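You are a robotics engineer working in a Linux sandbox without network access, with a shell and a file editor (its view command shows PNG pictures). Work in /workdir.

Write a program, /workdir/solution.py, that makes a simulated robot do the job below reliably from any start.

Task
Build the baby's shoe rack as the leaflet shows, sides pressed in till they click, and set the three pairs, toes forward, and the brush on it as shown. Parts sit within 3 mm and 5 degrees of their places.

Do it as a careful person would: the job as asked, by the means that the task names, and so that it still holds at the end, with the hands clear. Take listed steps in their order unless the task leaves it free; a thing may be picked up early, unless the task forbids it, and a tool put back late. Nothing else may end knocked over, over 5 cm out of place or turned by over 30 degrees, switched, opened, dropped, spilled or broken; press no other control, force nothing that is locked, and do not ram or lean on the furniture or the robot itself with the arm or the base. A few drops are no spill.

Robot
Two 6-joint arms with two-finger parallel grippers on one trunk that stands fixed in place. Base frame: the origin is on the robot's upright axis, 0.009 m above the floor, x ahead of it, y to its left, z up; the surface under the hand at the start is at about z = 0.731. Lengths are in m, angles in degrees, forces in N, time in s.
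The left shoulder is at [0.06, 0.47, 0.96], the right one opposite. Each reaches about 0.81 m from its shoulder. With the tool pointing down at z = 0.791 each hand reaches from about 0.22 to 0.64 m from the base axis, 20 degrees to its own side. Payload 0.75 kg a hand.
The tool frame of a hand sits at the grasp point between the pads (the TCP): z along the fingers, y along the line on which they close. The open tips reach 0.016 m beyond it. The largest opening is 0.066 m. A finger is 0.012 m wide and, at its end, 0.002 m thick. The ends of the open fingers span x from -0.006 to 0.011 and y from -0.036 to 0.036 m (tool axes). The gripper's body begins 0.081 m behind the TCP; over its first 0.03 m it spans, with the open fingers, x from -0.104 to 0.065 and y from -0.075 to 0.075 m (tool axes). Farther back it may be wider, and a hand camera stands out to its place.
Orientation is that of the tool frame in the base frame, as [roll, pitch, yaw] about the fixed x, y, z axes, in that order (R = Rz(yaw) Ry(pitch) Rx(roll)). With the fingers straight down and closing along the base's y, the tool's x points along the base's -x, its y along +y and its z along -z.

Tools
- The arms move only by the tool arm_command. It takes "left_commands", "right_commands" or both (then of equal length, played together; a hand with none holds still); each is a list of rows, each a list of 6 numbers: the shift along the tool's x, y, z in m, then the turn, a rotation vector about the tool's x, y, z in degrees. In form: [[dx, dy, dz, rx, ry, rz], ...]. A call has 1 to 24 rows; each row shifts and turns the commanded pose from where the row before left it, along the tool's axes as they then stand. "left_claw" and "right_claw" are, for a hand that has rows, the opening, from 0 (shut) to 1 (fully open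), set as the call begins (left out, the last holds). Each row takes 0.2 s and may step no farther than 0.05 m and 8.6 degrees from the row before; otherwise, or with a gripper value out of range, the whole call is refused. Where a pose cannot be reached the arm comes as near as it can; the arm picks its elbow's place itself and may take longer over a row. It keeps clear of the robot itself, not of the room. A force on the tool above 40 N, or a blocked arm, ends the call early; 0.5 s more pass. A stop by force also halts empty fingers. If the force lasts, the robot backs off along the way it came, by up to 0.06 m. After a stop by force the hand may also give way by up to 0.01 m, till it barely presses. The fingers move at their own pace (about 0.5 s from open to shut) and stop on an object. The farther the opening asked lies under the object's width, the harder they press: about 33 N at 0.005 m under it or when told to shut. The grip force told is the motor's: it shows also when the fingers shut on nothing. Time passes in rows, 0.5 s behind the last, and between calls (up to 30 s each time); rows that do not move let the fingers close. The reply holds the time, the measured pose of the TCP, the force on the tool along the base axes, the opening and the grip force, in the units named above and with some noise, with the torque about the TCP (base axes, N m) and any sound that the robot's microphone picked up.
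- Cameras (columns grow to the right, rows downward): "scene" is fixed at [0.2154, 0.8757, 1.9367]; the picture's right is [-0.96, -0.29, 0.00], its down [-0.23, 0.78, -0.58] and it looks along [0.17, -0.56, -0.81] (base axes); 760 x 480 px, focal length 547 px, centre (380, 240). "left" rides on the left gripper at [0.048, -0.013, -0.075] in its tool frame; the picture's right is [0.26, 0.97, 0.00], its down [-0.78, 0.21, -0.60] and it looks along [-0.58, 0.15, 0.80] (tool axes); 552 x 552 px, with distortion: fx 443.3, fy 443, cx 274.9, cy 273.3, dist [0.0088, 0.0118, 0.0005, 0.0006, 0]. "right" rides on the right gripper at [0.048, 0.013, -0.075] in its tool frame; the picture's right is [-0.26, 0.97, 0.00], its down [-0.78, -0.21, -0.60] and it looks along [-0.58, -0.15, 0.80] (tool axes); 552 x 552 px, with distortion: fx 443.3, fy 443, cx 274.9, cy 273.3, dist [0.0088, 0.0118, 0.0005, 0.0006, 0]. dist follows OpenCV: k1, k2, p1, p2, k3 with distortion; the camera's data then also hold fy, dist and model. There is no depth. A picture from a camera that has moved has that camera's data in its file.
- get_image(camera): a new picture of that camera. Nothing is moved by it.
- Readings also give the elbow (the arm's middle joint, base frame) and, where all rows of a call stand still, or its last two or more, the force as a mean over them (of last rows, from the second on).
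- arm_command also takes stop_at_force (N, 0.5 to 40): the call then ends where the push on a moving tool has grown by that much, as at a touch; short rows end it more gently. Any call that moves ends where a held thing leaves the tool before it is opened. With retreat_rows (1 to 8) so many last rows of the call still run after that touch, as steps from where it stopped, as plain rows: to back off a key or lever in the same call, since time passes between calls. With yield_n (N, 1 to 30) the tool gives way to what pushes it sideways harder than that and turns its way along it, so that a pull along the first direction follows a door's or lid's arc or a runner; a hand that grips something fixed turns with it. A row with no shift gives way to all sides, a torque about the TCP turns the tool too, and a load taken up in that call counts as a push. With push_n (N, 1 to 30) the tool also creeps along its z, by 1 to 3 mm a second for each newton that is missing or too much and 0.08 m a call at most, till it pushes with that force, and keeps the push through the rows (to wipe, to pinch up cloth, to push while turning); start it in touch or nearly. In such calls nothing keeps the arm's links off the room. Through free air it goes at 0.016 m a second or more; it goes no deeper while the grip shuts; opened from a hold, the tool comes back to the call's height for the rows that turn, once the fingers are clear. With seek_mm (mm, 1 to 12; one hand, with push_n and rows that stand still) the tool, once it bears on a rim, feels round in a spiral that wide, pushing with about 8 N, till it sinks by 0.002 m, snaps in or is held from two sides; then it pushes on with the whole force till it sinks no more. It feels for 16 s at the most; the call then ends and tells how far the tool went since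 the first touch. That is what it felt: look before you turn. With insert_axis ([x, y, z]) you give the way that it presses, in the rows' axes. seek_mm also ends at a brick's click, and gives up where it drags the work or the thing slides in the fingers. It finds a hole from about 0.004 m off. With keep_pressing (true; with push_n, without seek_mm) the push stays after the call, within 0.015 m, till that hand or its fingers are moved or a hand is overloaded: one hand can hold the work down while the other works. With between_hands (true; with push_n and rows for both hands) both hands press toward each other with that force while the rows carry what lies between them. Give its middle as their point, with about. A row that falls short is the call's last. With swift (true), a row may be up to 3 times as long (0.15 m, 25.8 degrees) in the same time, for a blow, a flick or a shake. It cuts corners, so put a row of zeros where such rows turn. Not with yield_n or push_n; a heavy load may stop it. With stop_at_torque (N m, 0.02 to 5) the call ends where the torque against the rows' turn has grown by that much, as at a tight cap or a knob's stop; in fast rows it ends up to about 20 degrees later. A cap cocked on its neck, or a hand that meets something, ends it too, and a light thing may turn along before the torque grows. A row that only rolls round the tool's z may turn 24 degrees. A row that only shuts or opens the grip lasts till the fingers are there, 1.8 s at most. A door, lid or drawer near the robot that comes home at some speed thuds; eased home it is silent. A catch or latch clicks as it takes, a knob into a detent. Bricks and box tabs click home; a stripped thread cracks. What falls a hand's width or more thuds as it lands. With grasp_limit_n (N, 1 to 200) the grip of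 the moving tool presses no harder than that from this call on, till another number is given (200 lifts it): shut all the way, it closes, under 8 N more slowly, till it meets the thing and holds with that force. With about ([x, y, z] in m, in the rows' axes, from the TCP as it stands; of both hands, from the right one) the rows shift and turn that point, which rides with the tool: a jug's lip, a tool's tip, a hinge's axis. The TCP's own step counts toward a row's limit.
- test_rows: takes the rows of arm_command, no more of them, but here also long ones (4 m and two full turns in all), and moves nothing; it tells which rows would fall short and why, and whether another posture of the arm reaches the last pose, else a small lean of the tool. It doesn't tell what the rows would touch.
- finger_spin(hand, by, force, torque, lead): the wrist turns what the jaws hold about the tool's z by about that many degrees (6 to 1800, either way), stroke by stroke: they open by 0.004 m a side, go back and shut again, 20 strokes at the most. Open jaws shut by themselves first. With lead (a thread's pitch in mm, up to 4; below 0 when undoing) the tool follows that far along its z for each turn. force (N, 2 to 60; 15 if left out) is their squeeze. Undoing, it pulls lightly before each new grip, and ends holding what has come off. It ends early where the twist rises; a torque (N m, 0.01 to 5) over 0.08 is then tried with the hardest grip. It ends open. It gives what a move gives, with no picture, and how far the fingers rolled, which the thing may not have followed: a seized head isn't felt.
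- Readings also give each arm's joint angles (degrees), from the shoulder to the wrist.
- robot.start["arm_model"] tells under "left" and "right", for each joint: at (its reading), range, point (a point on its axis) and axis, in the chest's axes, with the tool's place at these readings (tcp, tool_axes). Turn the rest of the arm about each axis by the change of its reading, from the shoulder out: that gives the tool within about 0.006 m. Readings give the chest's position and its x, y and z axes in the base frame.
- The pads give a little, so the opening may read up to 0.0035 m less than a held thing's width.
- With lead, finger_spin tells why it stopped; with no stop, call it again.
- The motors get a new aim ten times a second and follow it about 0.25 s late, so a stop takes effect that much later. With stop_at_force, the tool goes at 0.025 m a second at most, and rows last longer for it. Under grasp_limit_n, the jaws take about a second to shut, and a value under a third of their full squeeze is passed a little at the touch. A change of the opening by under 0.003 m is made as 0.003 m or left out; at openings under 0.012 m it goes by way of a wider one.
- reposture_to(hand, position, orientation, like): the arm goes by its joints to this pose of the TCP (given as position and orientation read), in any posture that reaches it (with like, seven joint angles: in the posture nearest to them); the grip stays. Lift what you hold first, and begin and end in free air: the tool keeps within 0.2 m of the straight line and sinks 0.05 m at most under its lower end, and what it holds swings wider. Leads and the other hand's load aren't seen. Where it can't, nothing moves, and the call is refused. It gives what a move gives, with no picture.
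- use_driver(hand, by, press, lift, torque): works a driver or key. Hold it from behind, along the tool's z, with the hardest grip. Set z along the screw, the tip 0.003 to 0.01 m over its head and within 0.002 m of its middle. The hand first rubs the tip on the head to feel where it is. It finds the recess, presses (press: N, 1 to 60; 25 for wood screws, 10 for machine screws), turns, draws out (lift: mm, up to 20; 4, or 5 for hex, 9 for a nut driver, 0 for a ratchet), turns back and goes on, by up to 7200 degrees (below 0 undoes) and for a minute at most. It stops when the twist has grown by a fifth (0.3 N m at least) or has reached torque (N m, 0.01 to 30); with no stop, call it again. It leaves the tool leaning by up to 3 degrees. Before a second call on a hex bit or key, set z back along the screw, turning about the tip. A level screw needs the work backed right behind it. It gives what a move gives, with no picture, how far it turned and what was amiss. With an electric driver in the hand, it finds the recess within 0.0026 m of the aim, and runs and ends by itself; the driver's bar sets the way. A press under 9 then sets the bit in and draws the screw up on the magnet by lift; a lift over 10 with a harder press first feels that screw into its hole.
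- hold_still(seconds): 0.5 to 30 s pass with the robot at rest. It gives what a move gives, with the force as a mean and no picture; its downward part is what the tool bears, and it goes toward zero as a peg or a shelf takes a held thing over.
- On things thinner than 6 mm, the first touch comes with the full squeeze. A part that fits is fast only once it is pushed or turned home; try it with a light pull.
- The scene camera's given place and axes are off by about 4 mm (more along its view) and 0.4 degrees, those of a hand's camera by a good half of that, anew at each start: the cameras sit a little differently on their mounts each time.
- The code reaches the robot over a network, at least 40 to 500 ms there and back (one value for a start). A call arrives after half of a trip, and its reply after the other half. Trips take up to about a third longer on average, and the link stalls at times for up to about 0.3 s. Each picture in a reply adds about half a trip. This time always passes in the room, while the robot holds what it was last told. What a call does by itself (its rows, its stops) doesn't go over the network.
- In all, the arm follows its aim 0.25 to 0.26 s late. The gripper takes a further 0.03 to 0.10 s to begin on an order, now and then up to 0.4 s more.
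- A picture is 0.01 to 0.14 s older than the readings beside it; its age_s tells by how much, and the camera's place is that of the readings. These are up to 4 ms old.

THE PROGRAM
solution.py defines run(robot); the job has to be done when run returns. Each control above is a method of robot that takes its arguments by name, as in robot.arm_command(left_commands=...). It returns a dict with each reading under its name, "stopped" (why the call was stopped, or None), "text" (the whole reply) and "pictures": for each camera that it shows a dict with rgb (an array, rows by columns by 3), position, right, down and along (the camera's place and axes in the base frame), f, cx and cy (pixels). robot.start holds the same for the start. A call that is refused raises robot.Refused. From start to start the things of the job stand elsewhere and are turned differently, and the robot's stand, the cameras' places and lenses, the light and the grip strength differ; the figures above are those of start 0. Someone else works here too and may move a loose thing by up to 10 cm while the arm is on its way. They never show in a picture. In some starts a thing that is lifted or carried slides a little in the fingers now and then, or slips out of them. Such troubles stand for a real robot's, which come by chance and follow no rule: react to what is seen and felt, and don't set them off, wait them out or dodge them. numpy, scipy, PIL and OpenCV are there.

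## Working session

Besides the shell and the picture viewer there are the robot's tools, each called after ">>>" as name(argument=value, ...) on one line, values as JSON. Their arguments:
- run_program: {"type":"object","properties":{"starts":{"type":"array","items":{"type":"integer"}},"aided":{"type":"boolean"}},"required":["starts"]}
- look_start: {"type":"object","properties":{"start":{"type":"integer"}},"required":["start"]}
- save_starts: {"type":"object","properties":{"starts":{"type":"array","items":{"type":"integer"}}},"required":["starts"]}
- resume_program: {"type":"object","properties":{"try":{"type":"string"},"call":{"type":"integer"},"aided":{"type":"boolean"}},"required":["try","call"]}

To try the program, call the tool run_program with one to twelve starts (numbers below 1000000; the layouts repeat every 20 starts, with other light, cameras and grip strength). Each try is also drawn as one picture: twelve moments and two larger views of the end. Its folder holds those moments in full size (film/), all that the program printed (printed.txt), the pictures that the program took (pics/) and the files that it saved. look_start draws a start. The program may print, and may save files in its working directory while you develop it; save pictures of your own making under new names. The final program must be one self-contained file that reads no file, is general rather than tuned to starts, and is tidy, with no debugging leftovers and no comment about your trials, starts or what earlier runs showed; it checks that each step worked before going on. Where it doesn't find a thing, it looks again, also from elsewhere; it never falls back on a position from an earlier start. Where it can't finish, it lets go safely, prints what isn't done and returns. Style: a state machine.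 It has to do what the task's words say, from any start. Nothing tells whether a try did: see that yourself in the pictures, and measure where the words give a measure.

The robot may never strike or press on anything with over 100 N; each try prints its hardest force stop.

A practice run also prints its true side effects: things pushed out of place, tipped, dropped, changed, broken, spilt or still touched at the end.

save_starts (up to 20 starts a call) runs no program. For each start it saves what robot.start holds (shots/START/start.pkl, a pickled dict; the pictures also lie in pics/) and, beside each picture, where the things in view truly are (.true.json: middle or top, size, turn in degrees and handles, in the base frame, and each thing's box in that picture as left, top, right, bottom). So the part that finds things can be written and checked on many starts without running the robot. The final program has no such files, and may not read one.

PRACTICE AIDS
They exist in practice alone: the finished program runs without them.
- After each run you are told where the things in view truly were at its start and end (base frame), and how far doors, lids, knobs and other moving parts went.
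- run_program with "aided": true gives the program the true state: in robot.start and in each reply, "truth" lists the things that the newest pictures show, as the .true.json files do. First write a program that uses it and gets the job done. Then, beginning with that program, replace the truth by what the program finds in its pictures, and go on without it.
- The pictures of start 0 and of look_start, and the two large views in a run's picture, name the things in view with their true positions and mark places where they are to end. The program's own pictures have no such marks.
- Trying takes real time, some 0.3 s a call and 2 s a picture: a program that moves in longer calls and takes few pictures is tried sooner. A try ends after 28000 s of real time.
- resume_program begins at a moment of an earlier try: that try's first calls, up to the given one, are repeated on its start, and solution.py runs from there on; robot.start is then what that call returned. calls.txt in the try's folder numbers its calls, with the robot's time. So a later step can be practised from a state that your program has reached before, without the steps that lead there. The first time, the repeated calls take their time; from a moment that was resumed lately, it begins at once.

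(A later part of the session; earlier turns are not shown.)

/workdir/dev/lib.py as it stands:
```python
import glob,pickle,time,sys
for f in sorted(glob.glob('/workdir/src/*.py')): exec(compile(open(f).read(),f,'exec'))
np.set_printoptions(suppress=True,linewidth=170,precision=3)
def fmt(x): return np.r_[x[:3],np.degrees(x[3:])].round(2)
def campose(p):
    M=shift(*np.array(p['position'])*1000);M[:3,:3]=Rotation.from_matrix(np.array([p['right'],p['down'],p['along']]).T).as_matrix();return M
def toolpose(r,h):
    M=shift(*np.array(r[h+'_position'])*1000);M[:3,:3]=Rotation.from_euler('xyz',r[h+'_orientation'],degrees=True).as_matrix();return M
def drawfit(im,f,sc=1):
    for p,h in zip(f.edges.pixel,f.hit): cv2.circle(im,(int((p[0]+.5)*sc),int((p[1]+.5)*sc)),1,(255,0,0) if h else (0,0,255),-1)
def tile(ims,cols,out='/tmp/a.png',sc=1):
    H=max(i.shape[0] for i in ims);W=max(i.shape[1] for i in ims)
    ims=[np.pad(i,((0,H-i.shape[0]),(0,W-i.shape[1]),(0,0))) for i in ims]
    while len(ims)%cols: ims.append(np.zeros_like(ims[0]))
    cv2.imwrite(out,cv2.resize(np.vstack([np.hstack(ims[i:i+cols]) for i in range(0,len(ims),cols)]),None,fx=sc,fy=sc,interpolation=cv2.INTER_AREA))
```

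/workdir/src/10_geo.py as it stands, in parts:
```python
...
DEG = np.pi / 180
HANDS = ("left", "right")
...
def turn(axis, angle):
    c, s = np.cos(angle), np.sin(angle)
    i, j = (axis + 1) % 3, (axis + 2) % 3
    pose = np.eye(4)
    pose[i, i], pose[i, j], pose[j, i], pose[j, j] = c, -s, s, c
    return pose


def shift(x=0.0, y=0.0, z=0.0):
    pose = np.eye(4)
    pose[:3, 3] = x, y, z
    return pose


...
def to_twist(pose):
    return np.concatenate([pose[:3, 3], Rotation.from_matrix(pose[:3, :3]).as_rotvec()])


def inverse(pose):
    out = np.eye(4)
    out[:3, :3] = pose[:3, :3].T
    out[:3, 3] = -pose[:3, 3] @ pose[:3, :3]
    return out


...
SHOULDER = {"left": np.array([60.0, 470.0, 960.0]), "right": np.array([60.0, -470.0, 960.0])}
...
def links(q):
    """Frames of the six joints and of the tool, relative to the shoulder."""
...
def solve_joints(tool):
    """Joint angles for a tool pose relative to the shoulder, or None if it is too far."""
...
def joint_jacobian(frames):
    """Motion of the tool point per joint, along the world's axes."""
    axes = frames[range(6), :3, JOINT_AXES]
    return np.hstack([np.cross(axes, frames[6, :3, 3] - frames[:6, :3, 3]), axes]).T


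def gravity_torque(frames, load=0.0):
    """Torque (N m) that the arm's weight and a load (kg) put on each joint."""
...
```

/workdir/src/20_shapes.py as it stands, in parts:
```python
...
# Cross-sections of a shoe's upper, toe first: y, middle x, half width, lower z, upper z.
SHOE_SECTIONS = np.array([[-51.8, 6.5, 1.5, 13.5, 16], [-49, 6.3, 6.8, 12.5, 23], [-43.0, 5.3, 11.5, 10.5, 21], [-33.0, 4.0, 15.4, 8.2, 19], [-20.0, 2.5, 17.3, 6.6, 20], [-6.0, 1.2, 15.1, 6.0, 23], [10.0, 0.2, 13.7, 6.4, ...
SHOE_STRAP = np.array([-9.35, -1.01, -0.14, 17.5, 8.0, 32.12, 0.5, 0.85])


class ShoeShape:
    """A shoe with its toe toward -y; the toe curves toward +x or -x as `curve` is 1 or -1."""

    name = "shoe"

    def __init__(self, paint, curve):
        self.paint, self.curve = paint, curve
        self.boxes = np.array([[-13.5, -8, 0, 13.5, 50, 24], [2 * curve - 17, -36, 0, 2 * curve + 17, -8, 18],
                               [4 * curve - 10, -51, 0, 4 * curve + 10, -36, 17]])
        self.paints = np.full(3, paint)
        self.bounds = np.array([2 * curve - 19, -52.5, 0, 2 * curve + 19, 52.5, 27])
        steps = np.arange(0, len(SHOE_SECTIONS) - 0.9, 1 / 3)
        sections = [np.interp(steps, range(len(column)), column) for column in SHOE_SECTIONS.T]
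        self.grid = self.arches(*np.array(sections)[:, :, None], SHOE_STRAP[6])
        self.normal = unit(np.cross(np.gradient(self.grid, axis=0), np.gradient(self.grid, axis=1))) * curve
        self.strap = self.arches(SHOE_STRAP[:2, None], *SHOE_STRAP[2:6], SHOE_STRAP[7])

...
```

View /tmp/a.png

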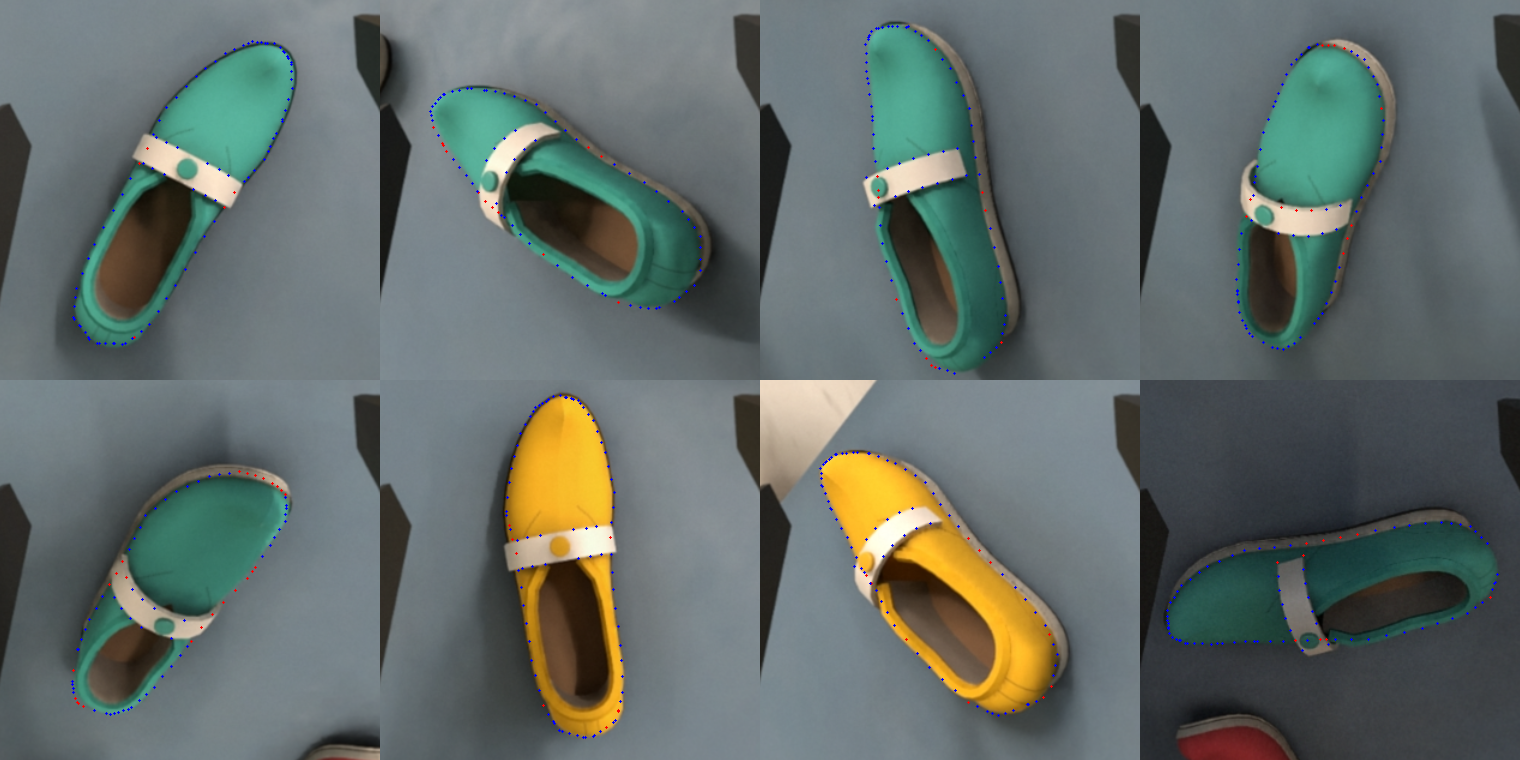

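```bash
cd /workdir/dev; python3 - <<'E'
p='/workdir/src/20_shapes.py';s=open(p).read()
a=s.index('SHOE_SECTIONS =');b=s.index('class ShoeShape')
s=s[:a]+'''SHOE_SECTIONS = np.array([
    [-50.7, 6.8, 1.5, 15.4, 22.7], [-49.0, 6.4, 7.1, 14.4, 21.7], [-43.0, 5.6, 11.9, 12.3, 19.9],
    [-33.0, 4.2, 15.4, 9.4, 18.2], [-20.0, 2.6, 17.7, 7.3, 19.9], [-6.0, 1.2, 15.3, 6.6, 24.8],
    [10.0, 0.1, 14.3, 7.1, 30.0], [27.0, -0.6, 14.0, 8.4, 30.8], [41.0, -0.8, 12.5, 10.5, 29.4],
    [48.5, -0.9, 9.5, 11.9, 27.3], [52.1, -1.0, 2.0, 12.6, 24.1]])
# Its strap: both y, middle x, half width, lower z, upper z; then the roundness of upper and strap.
SHOE_STRAP = np.array([-9.4, -1.0, -0.2, 17.6, 8.0, 32.2, 0.47, 0.88])


'''+s[b:]
s=s.replace('''np.array([[-13.5, -8, 0, 13.5, 50, 24], [2 * curve - 17, -36, 0, 2 * curve + 17, -8, 18],
                               [4 * curve - 10, -51, 0, 4 * curve + 10, -36, 17]])''','''np.array([[-14, -8, 0, 14, 51, 27], [2.5 * curve - 17.5, -36, 0, 2.5 * curve + 17.5, -8, 19],
                               [5.5 * curve - 11, -51, 0, 5.5 * curve + 11, -36, 20]])''').replace("2 * curve + 19, 52.5, 27])","2 * curve + 19, 52.5, 28])")
open(p,'w').write(s)
E
cat > g1.py <<'E'
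from lib import *
for run in ('006_start2','006_start7','006_start12'):
  L=pickle.load(open(f'/workdir/runs/{run}/log.pkl','rb'))
  for h in HANDS:
    R=[]
    for i,(n,k,r) in enumerate(L[:400]):
        if n=='reposture_to' and k['hand']==h and L[i+1][0]=='hold_still':
            c=solve_joints(shift(*-SHOULDER[h])@toolpose({h+'_position':k['position'],h+'_orientation':k['orientation']},h));q=solve_joints(shift(*-SHOULDER[h])@toolpose(L[i+1][2],h));R.append((c,q,gravity_torque(links(q))))
    c,q,t=np.array(R).transpose(1,0,2);s=np.sign(np.diff(c,axis=0));e=np.degrees(q-c)[1:];o=''
    for j in range(6):
        A=np.c_[t[1:,j],s[:,j]];x=np.linalg.lstsq(A,e[:,j],rcond=None)[0];o+='| %.3f %.2f (%.2f) '%(*x,(e[:,j]-A@x).std())
    print(h[0],o)
E
python3 g1.py
cat > x1.py <<'E'
import pickle
def toolpose(r,h):
    M=shift(*np.array(r[h+'_position'])*1000-SHOULDER[h]);M[:3,:3]=Rotation.from_euler('xyz',r[h+'_orientation'],degrees=True).as_matrix();return M
def run(robot):
    h='left';cmd=[toolpose(robot.start,h)];rng=np.random.default_rng(0)
    def send(path):
        rows=[]
        for q in path:
            T=links(q)[6];d=to_twist(inverse(cmd[0])@T);cmd[0]=T;rows.append([*map(float,d[:3]/1e3),*map(float,d[3:]/DEG)])
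        r=robot.arm_command(left_commands=rows);return solve_joints(toolpose(r,h))
    q0=solve_joints(shift(*np.array([400,130,900])-SHOULDER[h])@turn(2,np.pi/2)@turn(1,np.pi));qs=solve_joints(cmd[0])
    send(np.linspace(qs,q0,24))
    db=np.array([.25,.55,.5,.2,.2,.3])*DEG;alt=np.array([1,1,-1,1,1,1])
    def seqs(name):
        if name=='plain': return [0,0,0]
        if name=='oneway': return [-3,-3,-1.5,0,0.7,1,1,1]
        if name=='d1': return [2.2,-1.9,1.6,-1.35,1.1,-.85,.6,0]
        if name=='d1big': return [4,-3.5,3,-2.6,2.3,-2,1.7,-1.4,1.1,-.8,0]
        if name=='d2': return list(np.repeat([1.7,-1.4,1.15,-.95,.75,-.55],2))+[0]
    for name in ('plain','oneway','d1','d1big','d2'):
        E=[];C=[]
        for k in range(14):
            q=q0+rng.normal(0,.6,6)*DEG;m=send([q+a*db*alt for a in seqs(name)]);E.append((m-q)/DEG);C.append(links(m)[6][:3,3]-links(q)[6][:3,3])
        print(name,np.mean(E,0).round(2),np.std(E,0).round(2),np.std(C,0).round(2))
    E=[send([q]*2)/DEG for k in range(8)];print('still',np.std(E,0).round(3))
E
cat ../src/10_geo.py x1.py > ../solution.py
```

```text
l | 0.000 -0.33 (0.10) | 0.150 -0.63 (0.17) | 0.177 -0.55 (0.16) | 0.636 -0.18 (0.20) | 0.424 -0.18 (0.16) | 1.432 -0.36 (0.23) 
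r | 0.000 -0.21 (0.10) | 0.148 -0.72 (0.18) | 0.173 -0.49 (0.28) | 0.624 -0.19 (0.26) | 0.272 -0.18 (0.20) | 3.907 -0.29 (0.31) 
l | 0.000 -0.26 (0.10) | 0.151 -0.58 (0.16) | 0.157 -0.44 (0.13) | -0.797 -0.71 (1.73) | 0.546 -0.11 (0.12) | -42.874 -0.12 (1.62) 
r | 0.000 -0.24 (0.10) | 0.140 -0.62 (0.18) | 0.171 -0.56 (0.15) | 1.249 0.01 (0.39) | 0.685 -0.11 (0.18) | 12.607 -0.12 (0.40) 
l | 0.000 -0.23 (0.09) | 0.147 -0.62 (0.17) | 0.170 -0.44 (0.18) | 0.841 -0.17 (0.19) | 0.763 -0.12 (0.19) | 3.409 -0.27 (0.26) 
r | 0.000 -0.19 (0.09) | 0.125 -0.55 (0.33) | 0.204 -0.49 (0.25) | 0.827 -0.06 (0.20) | 0.643 -0.10 (0.10) | 6.174 -0.19 (0.26) 
```

>>> run_program(starts=[0,3], aided=true)

```text
start 0: the program ran to its end; ended at 188 s after 79 calls; force stops 0; side effects: none; picture: runs/007_start0/film.png
truly, at the start (base frame, m): rack plinth middle [0.389, 0.115, 0.739], turned -92.0 degrees; rack slat middle [0.304, 0.421, 0.739], turned -96.0 degrees; rack slat middle [0.343, 0.398, 0.739], turned -94.0 degrees; rack slat middle [0.424, 0.385, 0.739], turned -93.0 degrees; heel rail middle [0.385, 0.395, 0.747], turned -94.0 degrees; rack slat middle [0.461, 0.385, 0.739], turned -93.0 degrees; rack slat middle [0.502, 0.401, 0.739], turned -93.0 degrees; rack slat middle [0.602, 0.113, 0.739], turned 107.0 degrees; heel rail middle [0.558, 0.384, 0.747], turned -96.0 degrees; pram shoe middle [0.587, -0.361, 0.745], turned 11.0 degrees; pram shoe middle [0.647, -0.098, 0.745], turned -31.0 degrees; pram shoe middle [0.293, -0.204, 0.745], turned 88.0 degrees; pram shoe middle [0.386, -0.382, 0.745], turned -161.0 degrees; pram shoe middle [0.413, -0.251, 0.745], turned -174.0 degrees; pram shoe middle [0.547, -0.2, 0.745], turned 96.0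 degrees; small shoe brush middle [0.501, -0.386, 0.744], turned 141.0 degrees
truly, at the end (base frame, m): rack plinth middle [0.389, 0.115, 0.739], turned -92.0 degrees; rack slat middle [0.304, 0.421, 0.739], turned -96.0 degrees; rack slat middle [0.343, 0.398, 0.739], turned -94.0 degrees; rack slat middle [0.424, 0.385, 0.739], turned -93.0 degrees; heel rail middle [0.385, 0.395, 0.747], turned -94.0 degrees; rack slat middle [0.461, 0.385, 0.739], turned -93.0 degrees; rack slat middle [0.502, 0.401, 0.739], turned -93.0 degrees; rack slat middle [0.602, 0.113, 0.739], turned 107.0 degrees; heel rail middle [0.558, 0.384, 0.747], turned -96.0 degrees; pram shoe middle [0.587, -0.361, 0.745], turned 11.0 degrees; pram shoe middle [0.647, -0.098, 0.745], turned -31.0 degrees; pram shoe middle [0.293, -0.204, 0.745], turned 88.0 degrees; pram shoe middle [0.386, -0.382, 0.745], turned -161.0 degrees; pram shoe middle [0.413, -0.251, 0.745], turned -174.0 degrees; pram shoe middle [0.547, -0.2, 0.745], turned 96.0 degrees; small shoe brush middle [0.501, -0.386, 0.744], turned 141.0 degrees
plain [-0.09  0.25 -0.2   0.44  0.26 -0.22] [0.19 0.47 0.35 0.14 0.21 0.27] [1.36 1.68 3.3 ]
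oneway [-0.06  0.43 -0.19  0.49  0.32 -0.29] [0.05 0.11 0.19 0.12 0.2  0.11] [0.32 0.4  0.39]
d1 [ 0.04  0.79 -0.4   0.39  0.35 -0.17] [0.1  0.37 0.27 0.07 0.24 0.17] [0.95 1.   2.57]
d1big [-0.03  0.84 -0.4   0.44  0.3  -0.21] [0.06 0.13 0.14 0.09 0.16 0.11] [0.63 0.54 0.8 ]
d2 [-0.03  0.84 -0.5   0.43  0.47 -0.29] [0.07 0.06 0.09 0.11 0.16 0.13] [0.57 0.76 0.72]
still [0.01  0.016 0.027 0.025 0.034 0.017]

start 3: the program ran to its end; ended at 174 s after 79 calls; force stops 0; side effects: none; picture: runs/007_start3/film.png
truly, at the start (base frame, m): rack plinth middle [0.393, 0.005, 0.755], turned -100.0 degrees; rack slat middle [0.341, 0.329, 0.755], turned -101.0 degrees; rack slat middle [0.388, 0.313, 0.755], turned -102.0 degrees; rack slat middle [0.485, 0.334, 0.755], turned -101.0 degrees; heel rail middle [0.416, 0.281, 0.763], turned -101.0 degrees; rack slat middle [0.511, 0.27, 0.755], turned -104.0 degrees; rack slat middle [0.63, 0.271, 0.755], turned -110.0 degrees; rack slat middle [0.682, 0.087, 0.755], turned -96.0 degrees; heel rail middle [0.56, 0.265, 0.763], turned -106.0 degrees; pram shoe middle [0.563, -0.351, 0.761], turned 61.0 degrees; pram shoe middle [0.598, -0.211, 0.761], turned 161.0 degrees; pram shoe middle [0.259, -0.269, 0.761], turned 71.0 degrees; pram shoe middle [0.23, -0.368, 0.761], turned -16.0 degrees; pram shoe middle [0.372, -0.353, 0.761], turned -143.0 degrees; pram shoe middle [0.362, -0.459, 0.761], turned 98.0 degrees; small shoe brush middle [0.67, -0.424, 0.76], turned 31.0 degrees
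truly, at the end (base frame, m): rack plinth middle [0.393, 0.005, 0.755], turned -100.0 degrees; rack slat middle [0.341, 0.329, 0.755], turned -101.0 degrees; rack slat middle [0.388, 0.313, 0.755], turned -102.0 degrees; rack slat middle [0.485, 0.334, 0.755], turned -101.0 degrees; heel rail middle [0.416, 0.281, 0.763], turned -101.0 degrees; rack slat middle [0.511, 0.27, 0.755], turned -104.0 degrees; rack slat middle [0.63, 0.271, 0.755], turned -110.0 degrees; rack slat middle [0.682, 0.087, 0.755], turned -96.0 degrees; heel rail middle [0.56, 0.265, 0.763], turned -106.0 degrees; pram shoe middle [0.563, -0.351, 0.761], turned 61.0 degrees; pram shoe middle [0.598, -0.211, 0.761], turned 161.0 degrees; pram shoe middle [0.259, -0.269, 0.761], turned 71.0 degrees; pram shoe middle [0.372, -0.353, 0.761], turned -143.0 degrees; pram shoe middle [0.362, -0.459, 0.761], turned 98.0 degrees; small shoe brush middle [0.67, -0.424, 0.76], turned 31.0 degrees; stepped side middle [0.394, -0.18, 0.8], turned -104.0 degrees
plain [-0.04  0.08  0.05 -0.18 -0.02  0.08] [0.22 0.48 0.33 0.15 0.25 0.23] [1.17 1.7  3.98]
oneway [-0.02  0.27 -0.36 -0.15  0.35 -0.07] [0.08 0.07 0.12 0.13 0.13 0.15] [0.45 0.34 0.3 ]
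d1 [ 0.05  0.46 -0.22 -0.21  0.19 -0.05] [0.1  0.32 0.21 0.08 0.19 0.1 ] [0.74 0.8  2.57]
d1big [-0.03  0.51 -0.27 -0.2   0.15 -0.11] [0.09 0.15 0.18 0.06 0.23 0.12] [0.52 0.84 1.51]
d2 [ 0.    0.63 -0.6  -0.22  0.28 -0.14] [0.1  0.13 0.16 0.11 0.22 0.1 ] [0.66 0.68 1.06]
still [0. 0. 0. 0. 0. 0.]
```

```bash
cd /workdir/dev; cat > g2.py <<'E'
from lib import *
for run in ('006_start2','006_start7','006_start12'):
  L=pickle.load(open(f'/workdir/runs/{run}/log.pkl','rb'))
  for h in HANDS:
    R=[]
    for i,(n,k,r) in enumerate(L[:400]):
        if 'q' in k and h+'_commands' in k:
            q=solve_joints(shift(*-SHOULDER[h])@toolpose(r,h));J=joint_jacobian(links(q));W=np.r_[np.array(r[h+'_contact_force'])/1e3,r[h+'_moment']];R.append((k['q'],q,J.T@W,W*[1e3,1e3,1e3,1,1,1]))
    c,q,t,W=np.array(R).transpose(1,0,2);o=''
    for j in range(6):
        A=np.c_[(q-c)[:,j],np.ones(len(q))];x=np.linalg.lstsq(A,t[:,j],rcond=None)[0];o+='| %.1f %.2f (%.2f/%.2f) '%(*x,(t[:,j]-A@x).std(),t[:,j].std())
    print(h[0],o,W.std(0).round(1))
E
python3 g2.py
```

```text
l | 17.6 -0.02 (0.22/0.23) | -10.0 0.25 (0.18/0.20) | 76.2 -0.61 (0.35/0.71) | 19.7 -0.03 (0.11/0.13) | -64.3 0.00 (0.36/0.42) | 4.4 0.00 (0.03/0.03)  [1.7 1.5 0.5 0.  0.  0. ]
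r | 12.9 -0.03 (0.23/0.24) | -3.8 0.13 (0.22/0.23) | 74.7 -0.65 (0.31/0.66) | 12.9 -0.02 (0.11/0.11) | -53.7 0.04 (0.34/0.41) | 5.3 0.00 (0.03/0.04)  [1.3 1.8 0.5 0.  0.  0. ]
l | 4.1 0.01 (0.16/0.16) | -4.1 0.11 (0.19/0.19) | 68.0 -0.68 (0.38/0.66) | 7.7 0.01 (0.09/0.10) | -28.8 -0.00 (0.38/0.39) | 4.0 -0.01 (0.03/0.03)  [1.3 1.6 0.5 0.  0.  0. ]
r | 15.6 -0.02 (0.23/0.24) | -8.4 0.16 (0.20/0.21) | 78.9 -0.86 (0.37/0.76) | 15.6 -0.00 (0.12/0.13) | -54.2 -0.07 (0.39/0.44) | 6.3 0.01 (0.03/0.04)  [1.3 2.  0.5 0.  0.  0. ]
l | 8.7 -0.02 (0.17/0.17) | -6.0 0.16 (0.19/0.20) | 61.4 -0.58 (0.31/0.60) | 13.1 -0.03 (0.10/0.11) | -50.2 -0.01 (0.27/0.34) | 5.9 0.00 (0.03/0.04)  [1.3 1.4 0.5 0.  0.  0. ]
r | 16.4 -0.01 (0.21/0.22) | -9.2 0.22 (0.18/0.20) | 74.7 -0.79 (0.33/0.72) | 12.9 -0.00 (0.11/0.12) | -69.2 -0.09 (0.35/0.43) | 5.0 0.00 (0.03/0.04)  [1.2 1.9 0.5 0.  0.  0. ]
```

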